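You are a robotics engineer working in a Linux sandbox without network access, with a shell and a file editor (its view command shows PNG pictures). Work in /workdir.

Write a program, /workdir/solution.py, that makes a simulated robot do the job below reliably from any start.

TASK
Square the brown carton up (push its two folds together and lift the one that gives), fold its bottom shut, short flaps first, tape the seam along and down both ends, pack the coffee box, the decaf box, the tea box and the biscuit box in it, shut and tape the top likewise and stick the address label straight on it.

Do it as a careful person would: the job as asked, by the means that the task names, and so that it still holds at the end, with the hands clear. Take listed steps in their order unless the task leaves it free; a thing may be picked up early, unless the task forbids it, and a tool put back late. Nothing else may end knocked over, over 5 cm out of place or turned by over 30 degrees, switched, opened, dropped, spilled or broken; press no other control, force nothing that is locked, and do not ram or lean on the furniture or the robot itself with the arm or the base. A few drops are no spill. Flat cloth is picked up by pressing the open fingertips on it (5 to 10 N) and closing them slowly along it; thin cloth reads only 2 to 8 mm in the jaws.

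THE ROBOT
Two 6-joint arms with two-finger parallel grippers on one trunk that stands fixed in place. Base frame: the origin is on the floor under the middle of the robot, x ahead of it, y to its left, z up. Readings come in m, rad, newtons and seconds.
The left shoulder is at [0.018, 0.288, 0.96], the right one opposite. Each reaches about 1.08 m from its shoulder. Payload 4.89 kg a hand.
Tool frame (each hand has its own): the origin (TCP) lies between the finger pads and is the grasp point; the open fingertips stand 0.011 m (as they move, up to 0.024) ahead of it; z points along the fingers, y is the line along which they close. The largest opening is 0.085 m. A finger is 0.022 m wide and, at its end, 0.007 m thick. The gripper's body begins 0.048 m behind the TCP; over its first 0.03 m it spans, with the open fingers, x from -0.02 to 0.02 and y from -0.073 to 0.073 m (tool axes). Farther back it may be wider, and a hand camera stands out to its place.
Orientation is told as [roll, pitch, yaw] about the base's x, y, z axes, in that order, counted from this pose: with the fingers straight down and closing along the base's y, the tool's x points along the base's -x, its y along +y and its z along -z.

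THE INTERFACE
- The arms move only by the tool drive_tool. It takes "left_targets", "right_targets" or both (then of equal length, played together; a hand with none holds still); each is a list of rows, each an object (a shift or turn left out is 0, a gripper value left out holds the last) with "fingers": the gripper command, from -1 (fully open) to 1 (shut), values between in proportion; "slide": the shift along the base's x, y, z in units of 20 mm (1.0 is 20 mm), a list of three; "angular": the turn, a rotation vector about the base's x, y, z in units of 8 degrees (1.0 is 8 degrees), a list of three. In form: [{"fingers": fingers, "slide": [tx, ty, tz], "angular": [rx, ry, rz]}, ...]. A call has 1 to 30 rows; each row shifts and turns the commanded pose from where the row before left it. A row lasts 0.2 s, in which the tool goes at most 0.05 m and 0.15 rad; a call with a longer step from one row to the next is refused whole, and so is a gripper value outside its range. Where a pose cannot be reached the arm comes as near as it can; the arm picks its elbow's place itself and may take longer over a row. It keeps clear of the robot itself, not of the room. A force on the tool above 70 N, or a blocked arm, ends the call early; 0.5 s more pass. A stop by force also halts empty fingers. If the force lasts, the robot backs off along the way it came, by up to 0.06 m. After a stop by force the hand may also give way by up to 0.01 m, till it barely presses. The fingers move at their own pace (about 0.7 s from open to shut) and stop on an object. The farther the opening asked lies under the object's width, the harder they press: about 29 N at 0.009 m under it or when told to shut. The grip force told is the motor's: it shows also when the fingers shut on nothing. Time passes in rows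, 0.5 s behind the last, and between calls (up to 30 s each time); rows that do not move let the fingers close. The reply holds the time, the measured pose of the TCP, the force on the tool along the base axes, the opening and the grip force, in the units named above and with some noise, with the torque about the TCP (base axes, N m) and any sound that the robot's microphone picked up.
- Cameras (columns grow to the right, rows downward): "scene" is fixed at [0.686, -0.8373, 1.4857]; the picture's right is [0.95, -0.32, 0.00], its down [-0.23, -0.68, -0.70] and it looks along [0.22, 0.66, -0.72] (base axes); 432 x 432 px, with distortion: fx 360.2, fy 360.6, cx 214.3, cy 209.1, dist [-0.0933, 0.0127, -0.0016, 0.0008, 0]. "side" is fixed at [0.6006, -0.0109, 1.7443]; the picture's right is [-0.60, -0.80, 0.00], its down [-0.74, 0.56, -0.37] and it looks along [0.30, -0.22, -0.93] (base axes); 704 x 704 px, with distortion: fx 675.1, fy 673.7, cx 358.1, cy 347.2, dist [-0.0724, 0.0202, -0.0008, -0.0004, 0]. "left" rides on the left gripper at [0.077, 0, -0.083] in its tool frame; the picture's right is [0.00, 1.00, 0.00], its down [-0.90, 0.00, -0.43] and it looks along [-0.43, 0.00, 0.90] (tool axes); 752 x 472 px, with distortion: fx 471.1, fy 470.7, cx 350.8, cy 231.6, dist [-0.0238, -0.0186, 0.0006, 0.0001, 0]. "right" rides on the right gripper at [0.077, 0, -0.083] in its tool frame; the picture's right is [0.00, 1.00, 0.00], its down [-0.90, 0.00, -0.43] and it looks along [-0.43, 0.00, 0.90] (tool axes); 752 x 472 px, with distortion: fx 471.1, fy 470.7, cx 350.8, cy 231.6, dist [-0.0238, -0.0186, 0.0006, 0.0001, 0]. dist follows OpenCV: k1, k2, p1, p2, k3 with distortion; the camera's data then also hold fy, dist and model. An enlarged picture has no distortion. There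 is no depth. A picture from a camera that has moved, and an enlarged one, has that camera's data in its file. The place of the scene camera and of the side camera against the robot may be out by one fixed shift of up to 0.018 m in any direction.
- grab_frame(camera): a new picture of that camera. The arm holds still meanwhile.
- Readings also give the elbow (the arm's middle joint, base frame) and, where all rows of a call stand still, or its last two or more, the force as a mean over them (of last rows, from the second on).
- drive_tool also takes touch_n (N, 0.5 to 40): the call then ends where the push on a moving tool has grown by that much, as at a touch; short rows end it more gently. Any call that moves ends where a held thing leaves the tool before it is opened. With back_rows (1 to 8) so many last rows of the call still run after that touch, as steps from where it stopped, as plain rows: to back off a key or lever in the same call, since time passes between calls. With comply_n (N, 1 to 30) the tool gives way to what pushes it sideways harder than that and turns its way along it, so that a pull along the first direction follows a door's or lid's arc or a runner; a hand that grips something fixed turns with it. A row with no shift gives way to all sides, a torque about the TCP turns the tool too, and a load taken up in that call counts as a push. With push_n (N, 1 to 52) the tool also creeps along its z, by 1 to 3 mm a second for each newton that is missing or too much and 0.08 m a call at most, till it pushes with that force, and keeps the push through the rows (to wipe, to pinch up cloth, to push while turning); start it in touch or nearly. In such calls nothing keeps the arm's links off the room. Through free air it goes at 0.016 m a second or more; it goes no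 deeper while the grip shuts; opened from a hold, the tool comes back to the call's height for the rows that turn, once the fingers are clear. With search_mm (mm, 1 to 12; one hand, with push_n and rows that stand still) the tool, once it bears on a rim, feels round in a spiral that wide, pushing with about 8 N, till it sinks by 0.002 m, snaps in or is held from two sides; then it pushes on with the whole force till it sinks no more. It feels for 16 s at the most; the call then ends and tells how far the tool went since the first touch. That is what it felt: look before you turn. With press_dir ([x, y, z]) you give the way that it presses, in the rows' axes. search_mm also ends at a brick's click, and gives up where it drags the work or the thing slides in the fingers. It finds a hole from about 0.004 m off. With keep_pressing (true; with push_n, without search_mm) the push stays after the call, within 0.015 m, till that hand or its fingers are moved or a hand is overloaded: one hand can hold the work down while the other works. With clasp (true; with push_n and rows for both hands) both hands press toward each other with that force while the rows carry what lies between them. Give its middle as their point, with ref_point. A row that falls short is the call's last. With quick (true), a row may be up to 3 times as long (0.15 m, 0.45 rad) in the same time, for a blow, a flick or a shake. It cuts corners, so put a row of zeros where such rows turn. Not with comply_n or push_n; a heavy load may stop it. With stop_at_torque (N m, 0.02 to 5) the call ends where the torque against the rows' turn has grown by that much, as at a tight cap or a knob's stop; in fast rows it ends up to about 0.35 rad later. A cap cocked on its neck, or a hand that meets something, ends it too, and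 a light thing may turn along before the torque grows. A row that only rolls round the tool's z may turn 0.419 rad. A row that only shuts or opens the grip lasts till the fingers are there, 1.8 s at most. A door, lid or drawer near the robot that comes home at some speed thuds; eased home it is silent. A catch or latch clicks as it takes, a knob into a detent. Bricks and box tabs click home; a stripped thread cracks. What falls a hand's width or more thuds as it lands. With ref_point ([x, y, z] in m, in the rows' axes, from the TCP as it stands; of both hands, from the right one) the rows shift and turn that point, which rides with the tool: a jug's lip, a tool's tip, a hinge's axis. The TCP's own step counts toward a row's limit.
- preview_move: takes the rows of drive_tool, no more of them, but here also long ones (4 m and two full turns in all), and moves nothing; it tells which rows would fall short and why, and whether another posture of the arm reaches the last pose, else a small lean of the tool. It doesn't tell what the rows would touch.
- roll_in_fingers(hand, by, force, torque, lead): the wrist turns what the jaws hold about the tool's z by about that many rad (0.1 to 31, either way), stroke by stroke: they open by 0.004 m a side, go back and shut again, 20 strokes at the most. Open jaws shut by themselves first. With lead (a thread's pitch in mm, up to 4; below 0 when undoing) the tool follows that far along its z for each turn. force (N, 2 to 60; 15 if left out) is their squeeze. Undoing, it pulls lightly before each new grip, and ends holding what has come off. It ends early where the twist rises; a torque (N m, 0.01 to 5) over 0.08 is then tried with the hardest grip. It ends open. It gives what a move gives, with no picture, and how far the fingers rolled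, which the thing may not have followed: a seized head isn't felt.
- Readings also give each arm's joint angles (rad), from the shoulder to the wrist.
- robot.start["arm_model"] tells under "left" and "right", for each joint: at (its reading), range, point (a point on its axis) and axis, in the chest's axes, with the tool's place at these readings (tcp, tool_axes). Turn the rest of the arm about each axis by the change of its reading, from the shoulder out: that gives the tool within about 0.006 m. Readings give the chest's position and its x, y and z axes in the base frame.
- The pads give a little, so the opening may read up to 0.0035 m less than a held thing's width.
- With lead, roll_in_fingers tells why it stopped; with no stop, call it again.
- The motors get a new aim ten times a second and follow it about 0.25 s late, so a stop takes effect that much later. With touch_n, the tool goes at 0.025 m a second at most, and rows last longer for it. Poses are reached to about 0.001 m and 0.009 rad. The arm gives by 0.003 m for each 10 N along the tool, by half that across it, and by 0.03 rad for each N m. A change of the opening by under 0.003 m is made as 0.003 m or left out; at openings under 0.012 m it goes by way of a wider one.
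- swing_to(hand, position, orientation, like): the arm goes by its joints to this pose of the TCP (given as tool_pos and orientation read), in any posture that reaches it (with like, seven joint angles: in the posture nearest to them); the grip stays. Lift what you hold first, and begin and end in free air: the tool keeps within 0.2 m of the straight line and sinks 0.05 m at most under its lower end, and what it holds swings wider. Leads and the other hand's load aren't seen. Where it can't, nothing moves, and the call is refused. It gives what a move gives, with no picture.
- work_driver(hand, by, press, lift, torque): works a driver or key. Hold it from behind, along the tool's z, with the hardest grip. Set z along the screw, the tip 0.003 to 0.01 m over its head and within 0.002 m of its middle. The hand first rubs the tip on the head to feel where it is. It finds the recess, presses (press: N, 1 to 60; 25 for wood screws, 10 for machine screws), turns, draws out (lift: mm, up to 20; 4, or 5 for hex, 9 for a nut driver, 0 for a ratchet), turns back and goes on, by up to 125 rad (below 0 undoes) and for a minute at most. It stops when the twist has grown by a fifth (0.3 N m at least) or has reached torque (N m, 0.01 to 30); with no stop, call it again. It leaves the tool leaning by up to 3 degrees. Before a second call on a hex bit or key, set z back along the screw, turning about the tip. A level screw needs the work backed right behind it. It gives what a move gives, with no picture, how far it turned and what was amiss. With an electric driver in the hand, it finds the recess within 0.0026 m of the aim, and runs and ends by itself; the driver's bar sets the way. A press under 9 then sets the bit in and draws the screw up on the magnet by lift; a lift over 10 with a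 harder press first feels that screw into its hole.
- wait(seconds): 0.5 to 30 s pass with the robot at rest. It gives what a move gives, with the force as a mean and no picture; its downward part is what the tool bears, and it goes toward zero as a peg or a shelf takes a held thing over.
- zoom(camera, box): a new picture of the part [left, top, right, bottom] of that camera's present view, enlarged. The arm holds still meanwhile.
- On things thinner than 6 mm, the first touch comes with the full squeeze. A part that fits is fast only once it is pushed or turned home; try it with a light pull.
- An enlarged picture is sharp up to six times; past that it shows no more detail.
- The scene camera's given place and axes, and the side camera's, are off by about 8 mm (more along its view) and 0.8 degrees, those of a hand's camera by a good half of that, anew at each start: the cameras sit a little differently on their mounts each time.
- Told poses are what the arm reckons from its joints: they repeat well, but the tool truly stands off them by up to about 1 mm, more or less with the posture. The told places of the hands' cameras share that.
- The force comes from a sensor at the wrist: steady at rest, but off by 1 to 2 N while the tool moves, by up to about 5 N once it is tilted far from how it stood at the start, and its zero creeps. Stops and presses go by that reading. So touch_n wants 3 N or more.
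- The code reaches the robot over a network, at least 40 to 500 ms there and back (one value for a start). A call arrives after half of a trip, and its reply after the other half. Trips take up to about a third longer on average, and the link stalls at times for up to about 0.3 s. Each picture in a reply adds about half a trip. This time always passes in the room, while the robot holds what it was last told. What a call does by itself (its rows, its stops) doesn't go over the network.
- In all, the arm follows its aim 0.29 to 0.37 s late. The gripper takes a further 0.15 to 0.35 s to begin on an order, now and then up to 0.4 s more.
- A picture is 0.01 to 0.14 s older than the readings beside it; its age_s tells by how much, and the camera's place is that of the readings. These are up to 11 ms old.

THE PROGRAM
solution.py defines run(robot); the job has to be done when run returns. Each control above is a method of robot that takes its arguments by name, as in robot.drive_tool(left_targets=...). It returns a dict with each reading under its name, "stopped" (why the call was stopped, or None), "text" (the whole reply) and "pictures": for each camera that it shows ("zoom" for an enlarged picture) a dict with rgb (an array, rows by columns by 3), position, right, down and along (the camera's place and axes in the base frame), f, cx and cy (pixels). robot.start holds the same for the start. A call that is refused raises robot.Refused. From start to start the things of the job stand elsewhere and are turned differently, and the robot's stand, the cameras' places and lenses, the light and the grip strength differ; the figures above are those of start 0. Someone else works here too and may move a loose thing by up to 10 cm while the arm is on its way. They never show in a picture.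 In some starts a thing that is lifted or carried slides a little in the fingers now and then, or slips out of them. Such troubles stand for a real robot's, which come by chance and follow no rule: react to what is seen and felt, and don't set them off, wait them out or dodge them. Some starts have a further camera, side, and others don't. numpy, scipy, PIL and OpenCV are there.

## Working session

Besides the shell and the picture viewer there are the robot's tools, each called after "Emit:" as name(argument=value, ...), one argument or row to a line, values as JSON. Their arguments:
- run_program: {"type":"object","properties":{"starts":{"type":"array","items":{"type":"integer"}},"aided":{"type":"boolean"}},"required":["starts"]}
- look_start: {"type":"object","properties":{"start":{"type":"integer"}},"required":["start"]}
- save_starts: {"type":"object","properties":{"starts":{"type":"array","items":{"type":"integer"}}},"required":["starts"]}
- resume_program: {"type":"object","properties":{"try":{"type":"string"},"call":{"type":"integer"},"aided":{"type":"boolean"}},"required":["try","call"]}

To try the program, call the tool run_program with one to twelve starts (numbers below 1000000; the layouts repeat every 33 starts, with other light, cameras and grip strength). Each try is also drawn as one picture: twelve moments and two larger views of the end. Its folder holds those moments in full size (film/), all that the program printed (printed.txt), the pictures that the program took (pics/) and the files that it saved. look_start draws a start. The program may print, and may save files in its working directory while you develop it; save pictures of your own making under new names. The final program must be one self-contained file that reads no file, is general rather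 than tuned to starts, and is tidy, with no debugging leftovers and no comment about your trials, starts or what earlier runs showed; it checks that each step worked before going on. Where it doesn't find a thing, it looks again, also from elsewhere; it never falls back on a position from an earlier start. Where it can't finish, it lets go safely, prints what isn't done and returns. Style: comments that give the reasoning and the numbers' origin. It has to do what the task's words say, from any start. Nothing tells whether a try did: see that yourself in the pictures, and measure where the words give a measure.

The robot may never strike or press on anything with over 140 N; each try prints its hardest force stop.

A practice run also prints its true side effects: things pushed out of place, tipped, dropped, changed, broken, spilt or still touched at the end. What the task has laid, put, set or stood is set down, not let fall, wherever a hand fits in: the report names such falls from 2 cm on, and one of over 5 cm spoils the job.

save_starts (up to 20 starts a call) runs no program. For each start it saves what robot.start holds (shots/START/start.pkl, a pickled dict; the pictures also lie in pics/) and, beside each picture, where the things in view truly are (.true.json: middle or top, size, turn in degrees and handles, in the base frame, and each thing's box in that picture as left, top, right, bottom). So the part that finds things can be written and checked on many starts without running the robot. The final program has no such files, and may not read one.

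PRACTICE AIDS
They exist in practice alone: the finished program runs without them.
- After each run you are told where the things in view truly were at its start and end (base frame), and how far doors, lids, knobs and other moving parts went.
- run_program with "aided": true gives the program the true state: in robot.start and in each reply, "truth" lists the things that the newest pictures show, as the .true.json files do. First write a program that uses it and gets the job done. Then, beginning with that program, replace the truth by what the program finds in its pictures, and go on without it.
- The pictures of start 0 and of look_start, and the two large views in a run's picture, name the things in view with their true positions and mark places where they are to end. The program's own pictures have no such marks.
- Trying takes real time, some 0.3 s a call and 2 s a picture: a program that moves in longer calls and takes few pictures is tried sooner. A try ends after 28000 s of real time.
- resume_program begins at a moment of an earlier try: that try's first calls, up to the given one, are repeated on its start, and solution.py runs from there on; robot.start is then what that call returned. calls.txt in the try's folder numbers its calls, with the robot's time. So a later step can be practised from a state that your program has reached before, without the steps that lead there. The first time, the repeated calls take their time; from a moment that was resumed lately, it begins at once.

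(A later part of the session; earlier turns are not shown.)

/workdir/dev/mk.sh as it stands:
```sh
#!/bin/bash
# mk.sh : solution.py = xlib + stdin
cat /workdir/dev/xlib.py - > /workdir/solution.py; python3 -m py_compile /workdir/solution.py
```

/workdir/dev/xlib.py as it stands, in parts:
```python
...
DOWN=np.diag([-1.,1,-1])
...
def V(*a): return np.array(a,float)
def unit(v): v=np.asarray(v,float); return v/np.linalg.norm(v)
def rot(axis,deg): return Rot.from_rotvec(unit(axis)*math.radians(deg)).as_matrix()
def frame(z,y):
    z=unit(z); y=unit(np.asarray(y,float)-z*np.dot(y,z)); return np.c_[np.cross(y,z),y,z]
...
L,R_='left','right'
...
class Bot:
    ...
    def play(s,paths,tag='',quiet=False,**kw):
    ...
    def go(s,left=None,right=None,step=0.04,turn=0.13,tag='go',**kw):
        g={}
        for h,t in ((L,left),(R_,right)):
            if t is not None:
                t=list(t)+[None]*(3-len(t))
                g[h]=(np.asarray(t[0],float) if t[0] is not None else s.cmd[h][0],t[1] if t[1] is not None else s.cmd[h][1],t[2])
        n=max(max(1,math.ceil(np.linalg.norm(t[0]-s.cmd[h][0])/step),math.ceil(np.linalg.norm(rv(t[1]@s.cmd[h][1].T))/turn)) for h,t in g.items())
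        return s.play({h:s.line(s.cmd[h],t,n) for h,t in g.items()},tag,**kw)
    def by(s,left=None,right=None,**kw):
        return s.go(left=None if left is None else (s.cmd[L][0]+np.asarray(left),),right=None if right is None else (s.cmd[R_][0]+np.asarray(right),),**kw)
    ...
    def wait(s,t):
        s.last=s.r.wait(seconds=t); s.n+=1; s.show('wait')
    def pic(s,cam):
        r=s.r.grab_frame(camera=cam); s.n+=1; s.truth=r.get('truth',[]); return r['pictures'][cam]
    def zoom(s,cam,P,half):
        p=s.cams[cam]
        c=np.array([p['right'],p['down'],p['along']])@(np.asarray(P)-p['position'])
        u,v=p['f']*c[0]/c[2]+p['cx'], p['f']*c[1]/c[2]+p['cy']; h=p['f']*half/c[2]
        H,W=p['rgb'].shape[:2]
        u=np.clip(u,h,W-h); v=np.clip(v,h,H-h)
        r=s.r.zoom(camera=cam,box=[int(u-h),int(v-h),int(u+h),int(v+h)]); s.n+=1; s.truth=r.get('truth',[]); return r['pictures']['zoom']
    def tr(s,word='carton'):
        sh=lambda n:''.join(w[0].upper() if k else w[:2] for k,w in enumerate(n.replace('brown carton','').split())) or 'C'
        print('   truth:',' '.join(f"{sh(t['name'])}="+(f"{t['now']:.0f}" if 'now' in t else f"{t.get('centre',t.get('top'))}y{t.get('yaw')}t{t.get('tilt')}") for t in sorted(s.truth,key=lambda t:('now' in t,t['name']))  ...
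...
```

```bash
cd /workdir; dev/l 22; python3 dev/mont.py last 5 320
```

```text
/workdir/runs/010_start15/
[5] go t=10.5 | R p=[ 0.7699 -0.4722  0.7798] e=[ 0 -3  0] F=[ 0.1 -6.9 -0.1] w=0.0505
[6] go t=12.4 | L p=[ 0.7712 -0.0761  0.7638] e=[1 7 1] F=[-1.3 18.2  1.8] w=0.0505 | R p=[ 0.7702 -0.472   0.7813] e=[ 0 -8  2] F=[ -0.1 -17.1   0.8] w=0.0505
[7] go t=14.7 | L p=[ 0.7704 -0.0758  0.7635] e=[0 2 1] F=[0.2 6.5 0.8] w=0.0505 | R p=[ 0.7702 -0.472   0.7846] e=[ 0 -3  0] F=[-0.6 -6.9  0. ] w=0.0505
[8] to30 t=17.0 | L p=[ 0.7709 -0.0721  0.7636] e=[1 2 1] F=[-0.8  8.8  0.5] w=0.0505 | R p=[ 0.7699 -0.4569  0.8353] e=[ 0 -4  0] F=[-0.3 -7.2  0.5] w=0.0505
   truth: C=[0.771, -0.196, 0.747]y-90.0t3 in=[0.726, -0.193, 0.824]y-90.0tNone baBF=0 baW=158 frBF=0 frTF=0 leBF=0 leTF=0 leW=22 riBF=-0 riW=22
[10] to60 t=21.1 | L p=[ 0.7703 -0.0696  0.7638] e=[0 3 1] F=[0.  9.9 0.4] w=0.0505 | R p=[ 0.7713 -0.4026  0.8865] e=[ 1 -7 10] F=[ -3.4 -15.6  20. ] w=0.0491
   truth: C=[0.771, -0.195, 0.743]y-90.0t0 in=[0.727, -0.196, 0.819]y-90.0tNone baBF=0 baTF=0 baW=123 leBF=0 leTF=0 leW=57 riBF=-0 riTF=-0 riW=57
[12] to90 t=24.3 | L p=[ 0.7702 -0.0645  0.7646] e=[0 2 1] F=[ 0.8  6.  -0.1] w=0.0505 | R p=[ 0.7703 -0.3334  0.9089] e=[ 0 -2 15] F=[-3.6 -5.  31.4] w=0.05
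   truth: C=[0.771, -0.195, 0.747]y-90.0t3 in=[0.727, -0.199, 0.823]y-90.0tNone baBF=0 baTF=0 baW=92 leBF=0 leTF=0 leW=88 riBF=-0 riTF=-0 riW=88
[14] to50 t=28.1 | L p=[ 0.7709 -0.07    0.7636] e=[1 3 1] F=[ 1.3 10.3  0.6] w=0.0505 | R p=[ 0.7708 -0.421   0.8722] e=[ 1 -4  6] F=[-0.2 -9.5 10.3] w=0.0483
   truth: C=[0.772, -0.195, 0.743]y-90.0t1 in=[0.727, -0.196, 0.819]y-90.0tNone baBF=0 baTF=0 baW=132 leBF=0 leTF=0 leW=48 riBF=-0 riTF=-0 riW=48
[16] to105 t=33.8 | L p=[ 0.77   -0.0642  0.7693] e=[0 1 6] F=[-0.6  0.6  0.1] w=0.0505 | R p=[ 0.7703 -0.298   0.8878] e=[0 0 0] F=[-0.3 -1.4  0.4] w=0.0508
     >> ['stopped in row 20 (right hand): the held thing left the tool; the commanded pose is now the measured one']
   truth: C=[0.77, -0.196, 0.752]y-90.0t4 in=[0.726, -0.201, 0.829]y-90.0tNone baW=73 frBF=0 frTF=0 leBF=0 leTF=0 leW=107 riBF=-0 riTF=-0 riW=107
[18] to60 t=38.1 | L p=[ 0.7702 -0.0732  0.7639] e=[0 0 1] F=[0.1 0.4 3.4] w=0.0505 | R p=[ 0.7696 -0.3963  0.8766] e=[ 0 -1  0] F=[-0.1 -0.1  0.1] w=0.0508
   truth: C=[0.771, -0.2, 0.742]y-90.0t0 in=[0.727, -0.2, 0.818]y-90.0tNone baBF=0 baTF=0 baW=118 leBF=0 leTF=0 leW=62 riBF=-0 riTF=-0 riW=62
[20] to120 t=44.0 | L p=[ 0.7718 -0.0609  0.7816] e=[ 2  3 19] F=[-5.7  2.6 35.6] w=0.0505 | R p=[ 0.7686 -0.2688  0.8746] e=[-1 -2  2] F=[-0.6 -5.5  0.6] w=0.0497
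   truth: C=[0.771, -0.213, 0.762]y-90.0t11 in=[0.726, -0.227, 0.837]y-90.0tNone baW=46 frBF=1 frTF=0 leBF=0 leTF=0 leW=134 riBF=-0 riTF=-0 riW=134
[22] to70 t=48.4 | L p=[ 0.77   -0.0715  0.7644] e=[ 0 -1  1] F=[ 0.5 -0.9  2.7] w=0.0505 | R p=[ 0.7692 -0.3757  0.8863] e=[-1  0  0] F=[-0.2  0.1  0.4] w=0.0491
   truth: C=[0.772, -0.206, 0.742]y-90.0t0 in=[0.727, -0.206, 0.818]y-90.0tNone baBF=0 baTF=0 baW=106 leBF=0 leTF=0 leW=74 riBF=-0 riTF=-0 riW=74
[24] wait t=59.1 | L p=[ 0.77   -0.0714  0.7644] e=[ 0 -1  1] F=[ 0.4 -1.1  2.6] w=0.0505 | R p=[ 0.7692 -0.3755  0.8864] e=[-1  0  0] F=[-0.3  0.2  0.2] w=0.0491
   truth: C=[0.772, -0.206, 0.742]y-90.0t0 in=[0.727, -0.206, 0.818]y-90.0tNone baBF=0 baTF=0 baW=106 leBF=0 leTF=0 leW=74 riBF=-0 riTF=-0 riW=74
/workdir/runs/010_start15 9
```

View /workdir/m.png

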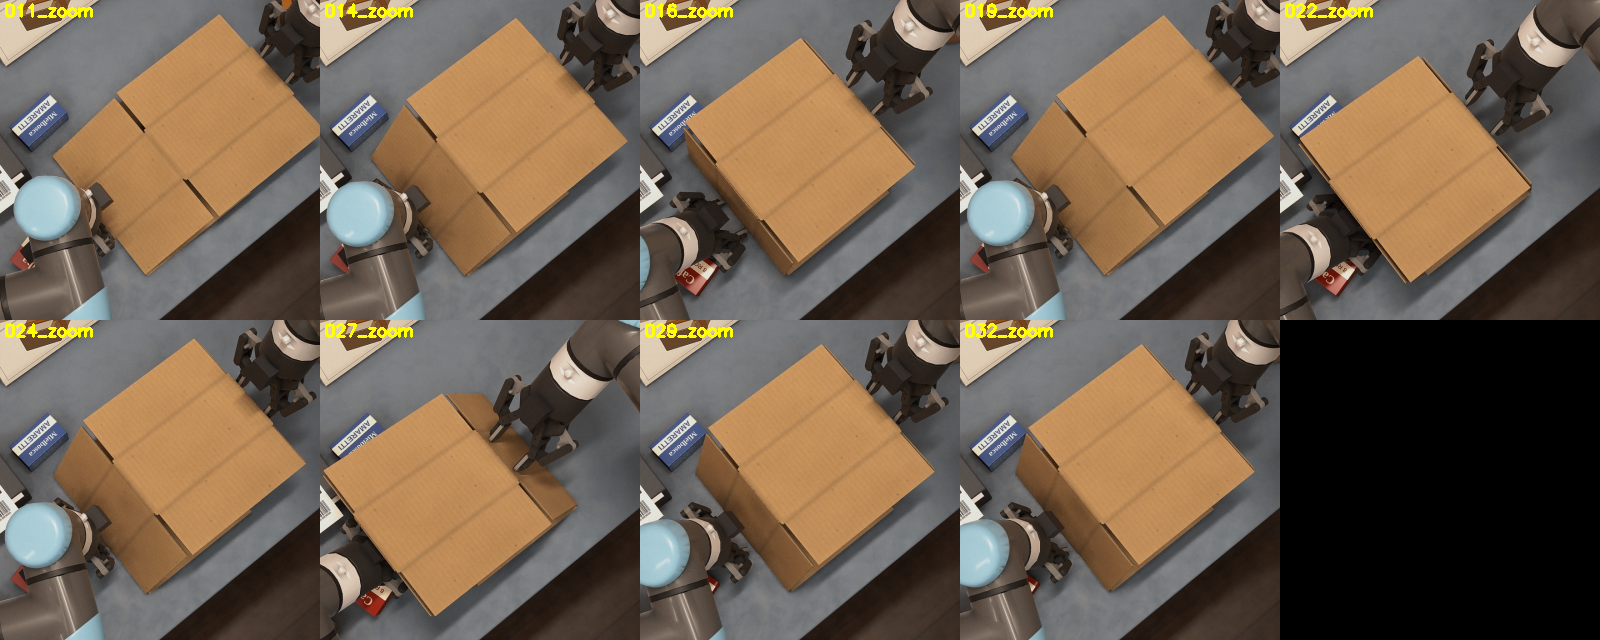

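```bash
cd /workdir
dev/mk.sh <<'E'
def run(robot):
    b=Bot(robot); b.cams={'side':robot.grab_frame(camera='side')['pictures']['side']}
    def look(): b.zoom('side',V(0.75,-0.22,0.8),0.25); b.tr()
    b.by(right=V(0,-0.08,0.03)); b.by(left=V(0,0.01,0.05)); b.by(left=V(0,0.03,0.12))
    look()
    # left: closed tip presses the front bottom flap, coming from the robot's side
    RL=rot(Z,-25)@rot(Y,-50)@DOWN
    tip=V(0.665,-0.15,0.7435)
    p=tip-RL@V(0.011,0,0.024)
    b.go(left=(V(0.55,-0.05,0.95),RL,0.0))
    b.go(left=(p+V(-0.08,0.02,0.06),)); b.go(left=(p+Z*0.01,))
    b.by(left=-Z*0.02,step=0.002,touch_n=4); b.by(left=-Z*0.003)
    look()
    RR=rot(Z,25)@rot(Y,-55)@DOWN
    b.go(right=(V(0.6,-0.48,0.95),RR,0.0))
    b.pic('right')
E
```

```text
(no output)
```

Emit:
resume_program(
  try="010_start15",
  call=25,
  aided=true,
)

```text
start 15: the program ran to its end; ended at 75 s after 13 calls; force stops 0; side effects: parcel front bottom is still touched; picture: runs/011_start15/film.png
truly, at the start (base frame, m): brown carton middle [0.77, -0.205, 0.742], turned -90.0 degrees; coffee box middle [0.757, 0.027, 0.761], turned 16.0 degrees; brown carton inside top [0.725, -0.205, 0.818], turned -90.0 degrees; decaf box middle [0.642, 0.18, 0.761], turned -93.0 degrees; tea box middle [0.763, 0.136, 0.76], turned 19.0 degrees; biscuit box middle [0.95, -0.104, 0.759], turned 96.0 degrees; address label middle [0.933, 0.02, 0.815], turned -90.0 degrees; brown carton back bottom flap middle [0.681, -0.355, 0.751], turned to 0.0 degrees (shut 90.0, open 0.0); brown carton back wall middle [0.77, -0.355, 0.751], turned to 178.0 degrees (shut 90.0, open 0.0); brown carton right bottom flap middle [0.685, -0.39, 0.744], turned to -0.0 degrees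 (shut 90.0, open 0.0); brown carton right wall middle [0.77, -0.39, 0.744], turned to 2.0 degrees (shut 90.0, open 0.0); brown carton back top flap middle [0.859, -0.355, 0.751], turned to 0.0 degrees (shut 90.0, open 0.0); brown carton front bottom flap middle [0.681, -0.205, 0.742], turned to 0.0 degrees (shut 90.0, open 0.0); brown carton left bottom flap middle [0.685, -0.17, 0.748], turned to 0.0 degrees (shut 90.0, open 0.0); brown carton left wall middle [0.77, -0.17, 0.748], turned to 2.0 degrees (shut 90.0, open 0.0); brown carton front top flap middle [0.859, -0.205, 0.742], turned to 0.0 degrees (shut 90.0, open 0.0)
truly, at the end (base frame, m): brown carton middle [0.777, -0.206, 0.742], turned -92.0 degrees; coffee box middle [0.759, 0.024, 0.761], turned 17.0 degrees; brown carton inside top [0.732, -0.205, 0.819], turned -92.0 degrees; decaf box middle [0.642, 0.18, 0.761], turned -93.0 degrees; tea box middle [0.763, 0.136, 0.76], turned 19.0 degrees; biscuit box middle [0.95, -0.104, 0.759], turned 96.0 degrees; address label middle [0.933, 0.02, 0.815], turned -90.0 degrees; brown carton left bottom flap middle [0.695, -0.113, 0.816], turned to 0.3 degrees (shut 90.0, open 0.0); brown carton front bottom flap middle [0.688, -0.203, 0.742], turned to -0.0 degrees (shut 90.0, open 0.0); brown carton left wall middle [0.78, -0.116, 0.816], turned to 73.5 degrees (shut 90.0, open 0.0); brown carton back bottom flap middle [0.686, -0.246, 0.889], turned to 0.0 degrees (shut 90.0, open 0.0); brown carton right bottom flap middle [0.687, -0.336, 0.815], turned to -0.0 degrees (shut 90.0, open 0.0); brown carton back wall middle [0.775, -0.249, 0.889], turned to 106.5 degrees (shut 90.0, open 0.0); brown carton left top flap middle [0.865, -0.119, 0.816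], turned to 0.0 degrees (shut 90.0, open 0.0); brown carton front top flap middle [0.865, -0.21, 0.742], turned to 0.0 degrees (shut 90.0, open 0.0); brown carton right wall middle [0.772, -0.339, 0.815], turned to 73.5 degrees (shut 90.0, open 0.0)
truly, parts that move: brown carton back bottom flap turns from 90 (shut) to 0 (open) degrees: 0 at the start, 0 to 0 on the way, 0 at the end; brown carton back wall turns from 90 (shut) to 0 (open) degrees: 178 at the start, 46.4 to 178 on the way, 106.5 at the end; brown carton right bottom flap turns from 90 (shut) to 0 (open) degrees: -0 at the start, -0 to -0 on the way, -0 at the end; brown carton right wall turns from 90 (shut) to 0 (open) degrees: 2 at the start, 2 to 133.6 on the way, 73.5 at the end; brown carton back top flap turns from 90 (shut) to 0 (open) degrees: 0 at the start, 0 to 0 on the way, 0 at the end; brown carton front bottom flap turns from 90 (shut) to 0 (open) degrees: 0 at the start, 0 to 0.7 on the way, -0 at the end; brown carton left bottom flap turns from 90 (shut) to 0 (open) degrees: 0 at the start, 0 to 0.3 on the way, 0.3 at the end; brown carton left wall turns from 90 (shut) to 0 (open) degrees: 2 at the start, 2 to 133.6 on the way, 73.5 at the end
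```

```bash
cd /workdir; dev/l 22; python3 dev/mont.py last 4 360; tail -3 $(ls -dt runs/*/|head -1)/calls.txt
```

```text
/workdir/runs/011_start15/
[1] go t=60.6 | R p=[ 0.7692 -0.4564  0.9165] e=[ 0 -1  0] F=[-0.1  0.5  0.2] w=0.0491
[2] go t=61.7 | L p=[ 0.7697 -0.0609  0.8135] e=[ 0  0 -1] F=[-0.4 -0.3 -0.5] w=0.0505
[3] go t=63.2 | L p=[ 0.7704 -0.0308  0.9335] e=[ 0  0 -1] F=[-0.5 -0.1 -0.3] w=0.0505
   truth: C=[0.772, -0.206, 0.742]y-90.0t0 in=[0.727, -0.206, 0.818]y-90.0tNone baBF=0 baW=106 leBF=0 leTF=0 leW=74 riBF=-0 riTF=-0 riW=74
[5] go t=66.0 | L p=[ 0.5506 -0.05    0.9494] e=[ 1  0 -1] F=[-0.4  0.8 -1.3] w=0.0
[6] go t=67.7 | L p=[ 0.5749 -0.1251  0.8263] e=[ 0  0 -1] F=[-0.5  0.7 -1.5] w=0.0
[7] go t=69.0 | L p=[ 0.6551 -0.1455  0.7762] e=[ 0  0 -1] F=[-0.5  1.1 -1.4] w=0.0
[8] go t=71.0 | L p=[ 0.655  -0.1458  0.7686] e=[ 0 -1 11] F=[-0.1  0.9 -0.7] w=0.0
     >> ['stopped in row 7 (left hand): the force on the tool changed by as much as was asked; the commanded pose now li']
[9] go t=72.0 | L p=[ 0.6549 -0.1458  0.7684] e=[0 0 3] F=[-0.9  1.8  3.9] w=0.0
   truth: C=[0.777, -0.206, 0.742]y-92.0t0 in=[0.732, -0.205, 0.818]y-92.0tNone baBF=0 baW=106 frBF=-0 leBF=0 leW=74 riBF=-0 riTF=-0 riW=74
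[11] go t=75.0 | R p=[ 0.5997 -0.4804  0.9505] e=[0 0 1] F=[ 0.3 -0.6  0.2] w=0.0
/workdir/runs/011_start15 5
36 72.0 s zoom
37 75.0 s drive_tool
38 75.0 s grab_frame
```

View /workdir/m.png

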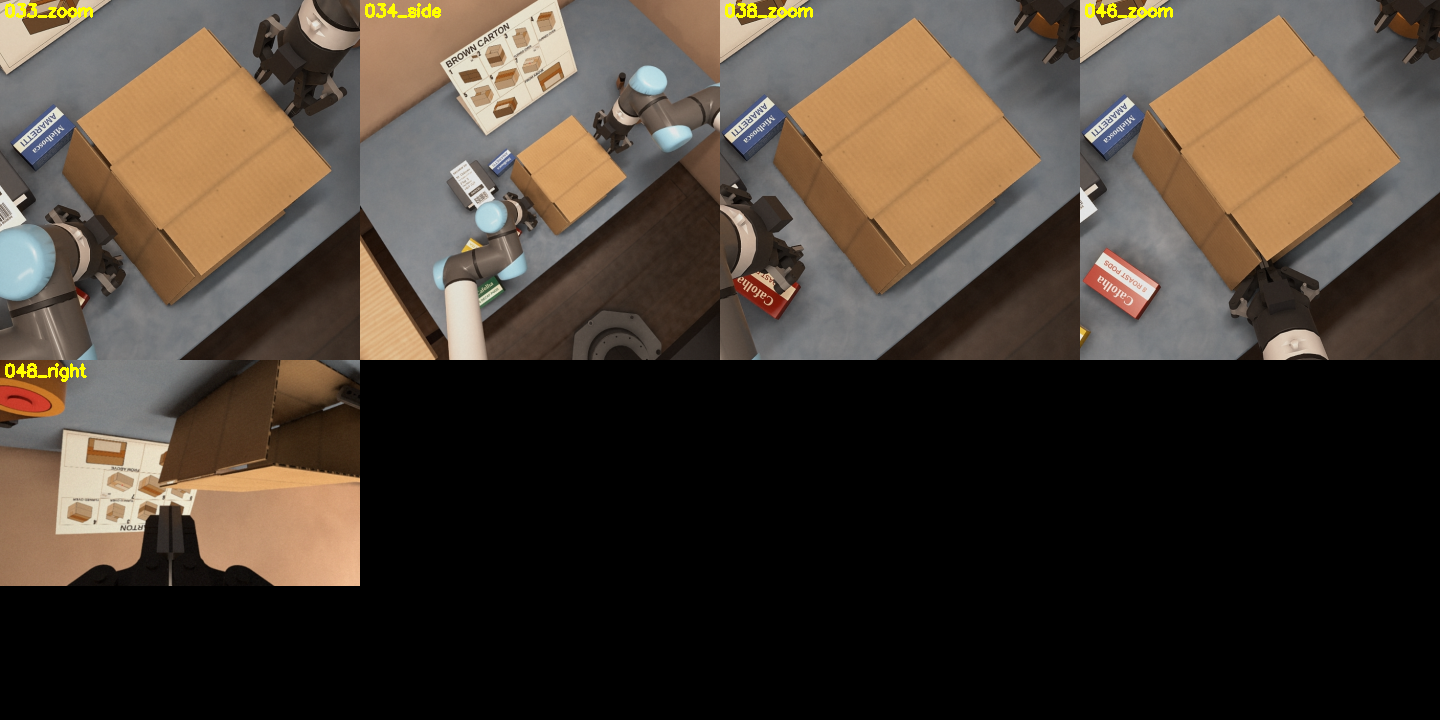

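```bash
cd /workdir; dev/mk.sh <<'E'
def run(robot):
    b=Bot(robot); b.cams={'side':robot.grab_frame(camera='side')['pictures']['side']}
    def look(): b.zoom('side',V(0.72,-0.25,0.8),0.2); b.tr()
    b.by(left=-Z*0.003)
    z=unit([0.62,0.62,-0.45]); RR=frame(z,np.cross(Z,z))
    ex=V(-1,0.035,0); n=V(0.034,0.96,-0.28); H=V(0.725,-0.336,0.825)
    def tip(a,gap=0):
        a=math.radians(a); d=ex*math.cos(a)+n*math.sin(a); o=ex*math.sin(a)-n*math.cos(a)
        return (H+d*0.052+o*(0.008+gap)-z*0.024,RR)
    b.go(right=(tip(0,0.04)[0]+V(-0.03,0,0.05),RR)); b.go(right=tip(-10))
    b.wait(1)
    a=-10
    for a1 in (20,-10,45,-10,70,90,0,105,0):
        b.play({R_:[tip(x) for x in np.linspace(a,a1,int(abs(a1-a)/6)+2)]+[tip(a1)]*3},f'to{a1}'); a=a1
        look()
    b.wait(15); look()
E
```

```text
(no output)
```

Emit:
resume_program(
  try="011_start15",
  call=38,
  aided=true,
)

```text
start 15: the program ran to its end; ended at 131 s after 25 calls; force stops 0; side effects: parcel right bottom is still touched; parcel front bottom is still touched; picture: runs/012_start15/film.png
truly, at the start (base frame, m): brown carton middle [0.77, -0.205, 0.742], turned -90.0 degrees; coffee box middle [0.757, 0.027, 0.761], turned 16.0 degrees; brown carton inside top [0.725, -0.205, 0.818], turned -90.0 degrees; decaf box middle [0.642, 0.18, 0.761], turned -93.0 degrees; tea box middle [0.763, 0.136, 0.76], turned 19.0 degrees; biscuit box middle [0.95, -0.104, 0.759], turned 96.0 degrees; address label middle [0.933, 0.02, 0.815], turned -90.0 degrees; brown carton back bottom flap middle [0.681, -0.355, 0.751], turned to 0.0 degrees (shut 90.0, open 0.0); brown carton back wall middle [0.77, -0.355, 0.751], turned to 178.0 degrees (shut 90.0, open 0.0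); brown carton right bottom flap middle [0.685, -0.39, 0.744], turned to -0.0 degrees (shut 90.0, open 0.0); brown carton right wall middle [0.77, -0.39, 0.744], turned to 2.0 degrees (shut 90.0, open 0.0); brown carton back top flap middle [0.859, -0.355, 0.751], turned to 0.0 degrees (shut 90.0, open 0.0); brown carton front bottom flap middle [0.681, -0.205, 0.742], turned to 0.0 degrees (shut 90.0, open 0.0); brown carton left bottom flap middle [0.685, -0.17, 0.748], turned to 0.0 degrees (shut 90.0, open 0.0); brown carton left wall middle [0.77, -0.17, 0.748], turned to 2.0 degrees (shut 90.0, open 0.0); brown carton front top flap middle [0.859, -0.205, 0.742], turned to 0.0 degrees (shut 90.0, open 0.0)
truly, at the end (base frame, m): brown carton middle [0.777, -0.206, 0.742], turned -92.0 degrees; coffee box middle [0.759, 0.024, 0.761], turned 17.0 degrees; decaf box middle [0.642, 0.18, 0.761], turned -93.0 degrees; tea box middle [0.763, 0.136, 0.76], turned 19.0 degrees; biscuit box middle [0.95, -0.104, 0.759], turned 96.0 degrees; address label middle [0.933, 0.02, 0.815], turned -90.0 degrees; brown carton right bottom flap middle [0.687, -0.33, 0.817], turned to 1.5 degrees (shut 90.0, open 0.0); brown carton front bottom flap middle [0.688, -0.203, 0.742], turned to -0.0 degrees (shut 90.0, open 0.0); brown carton left bottom flap middle [0.695, -0.107, 0.817], turned to 0.3 degrees (shut 90.0, open 0.0); brown carton right wall middle [0.772, -0.334, 0.817], turned to 78.0 degrees (shut 90.0, open 0.0); brown carton back bottom flap middle [0.687, -0.234, 0.892], turned to 0.0 degrees (shut 90.0, open 0.0); brown carton left wall middle [0.78, -0.11, 0.817], turned to 78.0 degrees (shut 90.0, open 0.0); brown carton back wall middle [0.776, -0.237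, 0.892], turned to 102.0 degrees (shut 90.0, open 0.0); brown carton right top flap middle [0.857, -0.337, 0.817], turned to -0.0 degrees (shut 90.0, open 0.0); brown carton left top flap middle [0.865, -0.113, 0.817], turned to 0.0 degrees (shut 90.0, open 0.0); brown carton front top flap middle [0.866, -0.21, 0.742], turned to 0.0 degrees (shut 90.0, open 0.0)
truly, parts that move: brown carton back bottom flap turns from 90 (shut) to 0 (open) degrees: 0 at the start, 0 to 0 on the way, 0 at the end; brown carton back wall turns from 90 (shut) to 0 (open) degrees: 178 at the start, 61.2 to 178 on the way, 102 at the end; brown carton right bottom flap turns from 90 (shut) to 0 (open) degrees: -0 at the start, -0 to 2.7 on the way, 1.5 at the end; brown carton right wall turns from 90 (shut) to 0 (open) degrees: 2 at the start, 2 to 118.8 on the way, 78 at the end; brown carton back top flap turns from 90 (shut) to 0 (open) degrees: 0 at the start, 0 to 0 on the way, 0 at the end; brown carton front bottom flap turns from 90 (shut) to 0 (open) degrees: 0 at the start, 0 to 0.7 on the way, -0 at the end; brown carton left bottom flap turns from 90 (shut) to 0 (open) degrees: 0 at the start, 0 to 0.3 on the way, 0.3 at the end; brown carton left wall turns from 90 (shut) to 0 (open) degrees: 2 at the start, 2 to 118.8 on the way, 78 at the end
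```

```bash
cd /workdir; dev/l 26 | sed 's/in=[^ ]* [^ ]* [^ ]* //'; python3 dev/mont.py last 6 270 zoom
```

```text
/workdir/runs/012_start15/
[1] go t=76.1 | L p=[ 0.6548 -0.1455  0.7681] e=[0 0 3] F=[-1.3  2.3 10. ] w=0.0
[2] go t=77.7 | R p=[ 0.6262 -0.3949  0.8999] e=[0 0 1] F=[-0.8 -1.1 -0.3] w=0.0
[3] go t=79.0 | R p=[ 0.6595 -0.3652  0.8406] e=[0 0 0] F=[-0.3 -1.4 -0.2] w=0.0
[4] wait t=80.5 | L p=[ 0.6548 -0.1456  0.7681] e=[0 0 3] F=[-1.4  2.4 10.1] w=0.0 | R p=[ 0.6591 -0.3652  0.8409] e=[0 0 0] F=[-0.5 -1.1  0. ] w=0.0
[5] to20 t=83.2 | R p=[ 0.659  -0.3393  0.8331] e=[0 0 0] F=[-0.7 -1.2  0.1] w=0.0
   truth: C=[0.777, -0.206, 0.742]y-92.0t0 baBF=0 baW=92 frBF=-0 leBF=0 leTF=0 leW=88 riBF=2 riTF=-0 riW=88
[7] to-10 t=86.0 | R p=[ 0.6597 -0.3655  0.8414] e=[0 0 1] F=[-0.3 -0.2 -0.2] w=0.0
   truth: C=[0.777, -0.206, 0.742]y-92.0t0 baBF=0 baW=106 frBF=-0 leBF=0 leTF=0 leW=74 riBF=2 riTF=-0 riW=74
[9] to45 t=89.6 | R p=[ 0.6683 -0.3196  0.8278] e=[0 0 1] F=[-0.9 -1.2  0.1] w=0.0
   truth: C=[0.777, -0.206, 0.742]y-92.0t0 baBF=0 baW=78 frBF=-0 frTF=0 leBF=0 leW=102 riBF=2 riTF=-0 riW=102
[11] to-10 t=93.3 | R p=[ 0.6595 -0.3652  0.8407] e=[0 0 0] F=[-0.7 -0.4  0.3] w=0.0
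   truth: C=[0.777, -0.207, 0.742]y-92.0t0 baBF=0 baW=106 frBF=-0 leBF=0 leTF=0 leW=74 riBF=2 riTF=-0 riW=74
[13] to70 t=97.7 | R p=[ 0.686  -0.3057  0.8236] e=[0 0 1] F=[-0.9 -1.2  0.8] w=0.0
   truth: C=[0.777, -0.207, 0.742]y-92.0t0 baBF=0 baW=68 frBF=-0 frTF=0 leBF=0 leW=112 riBF=3 riTF=-0 riW=112
[15] to90 t=100.1 | R p=[ 0.7034 -0.3007  0.8217] e=[0 0 0] F=[-1.  -2.   0.1] w=0.0
   truth: C=[0.777, -0.206, 0.742]y-92.0t0 baBF=0 baW=62 frBF=-0 frTF=0 leBF=0 leW=118 riBF=2 riTF=-0 riW=118
[17] to0 t=104.9 | R p=[ 0.6577 -0.3567  0.838 ] e=[0 0 0] F=[-0.3 -0.8 -0.2] w=0.0
   truth: C=[0.777, -0.206, 0.742]y-92.0t0 baBF=0 baW=102 frBF=-0 leBF=0 leTF=0 leW=78 riBF=2 riTF=-0 riW=78
[19] to105 t=110.1 | R p=[ 0.7171 -0.3014  0.8214] e=[0 0 0] F=[-1.  -1.5  0.6] w=0.0
   truth: C=[0.777, -0.206, 0.742]y-92.0t0 baBF=0 baW=61 frBF=-0 frTF=0 leBF=0 leW=119 riBF=2 riTF=-0 riW=119
[21] to0 t=115.3 | R p=[ 0.6578 -0.3567  0.838 ] e=[0 0 0] F=[-0.3 -0.7  0. ] w=0.0
   truth: C=[0.777, -0.206, 0.742]y-92.0t0 baBF=0 baW=102 frBF=-0 leBF=0 leTF=0 leW=78 riBF=2 riTF=-0 riW=78
[23] wait t=131.0 | L p=[ 0.6549 -0.1456  0.7681] e=[0 0 3] F=[-1.4  1.8  9.9] w=0.0 | R p=[ 0.6578 -0.3567  0.838 ] e=[0 0 0] F=[-0.4 -0.5 -0.1] w=0.0
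   truth: C=[0.777, -0.206, 0.742]y-92.0t0 baBF=0 baW=102 frBF=-0 leBF=0 leTF=0 leW=78 riBF=2 riTF=-0 riW=78
/workdir/runs/012_start15 10
```

View /workdir/m.png

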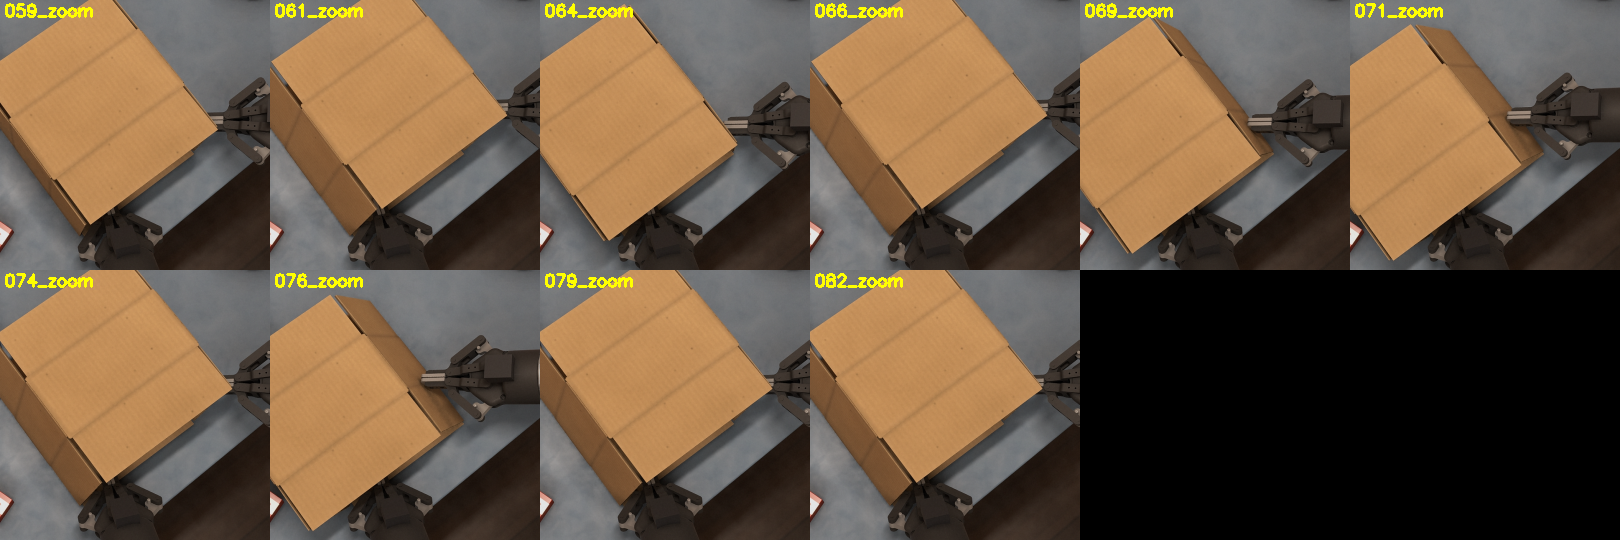

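```bash
cd /workdir && ls dev runs | head -80
```

```text
dev:
common.py
l
mk.sh
mont.py
x_sq.py
xlib.py

runs:
003_start23
004_start23
005_start23
006_start23
007_start15
008_start15
009_start15
010_start15
011_start15
012_start15
```

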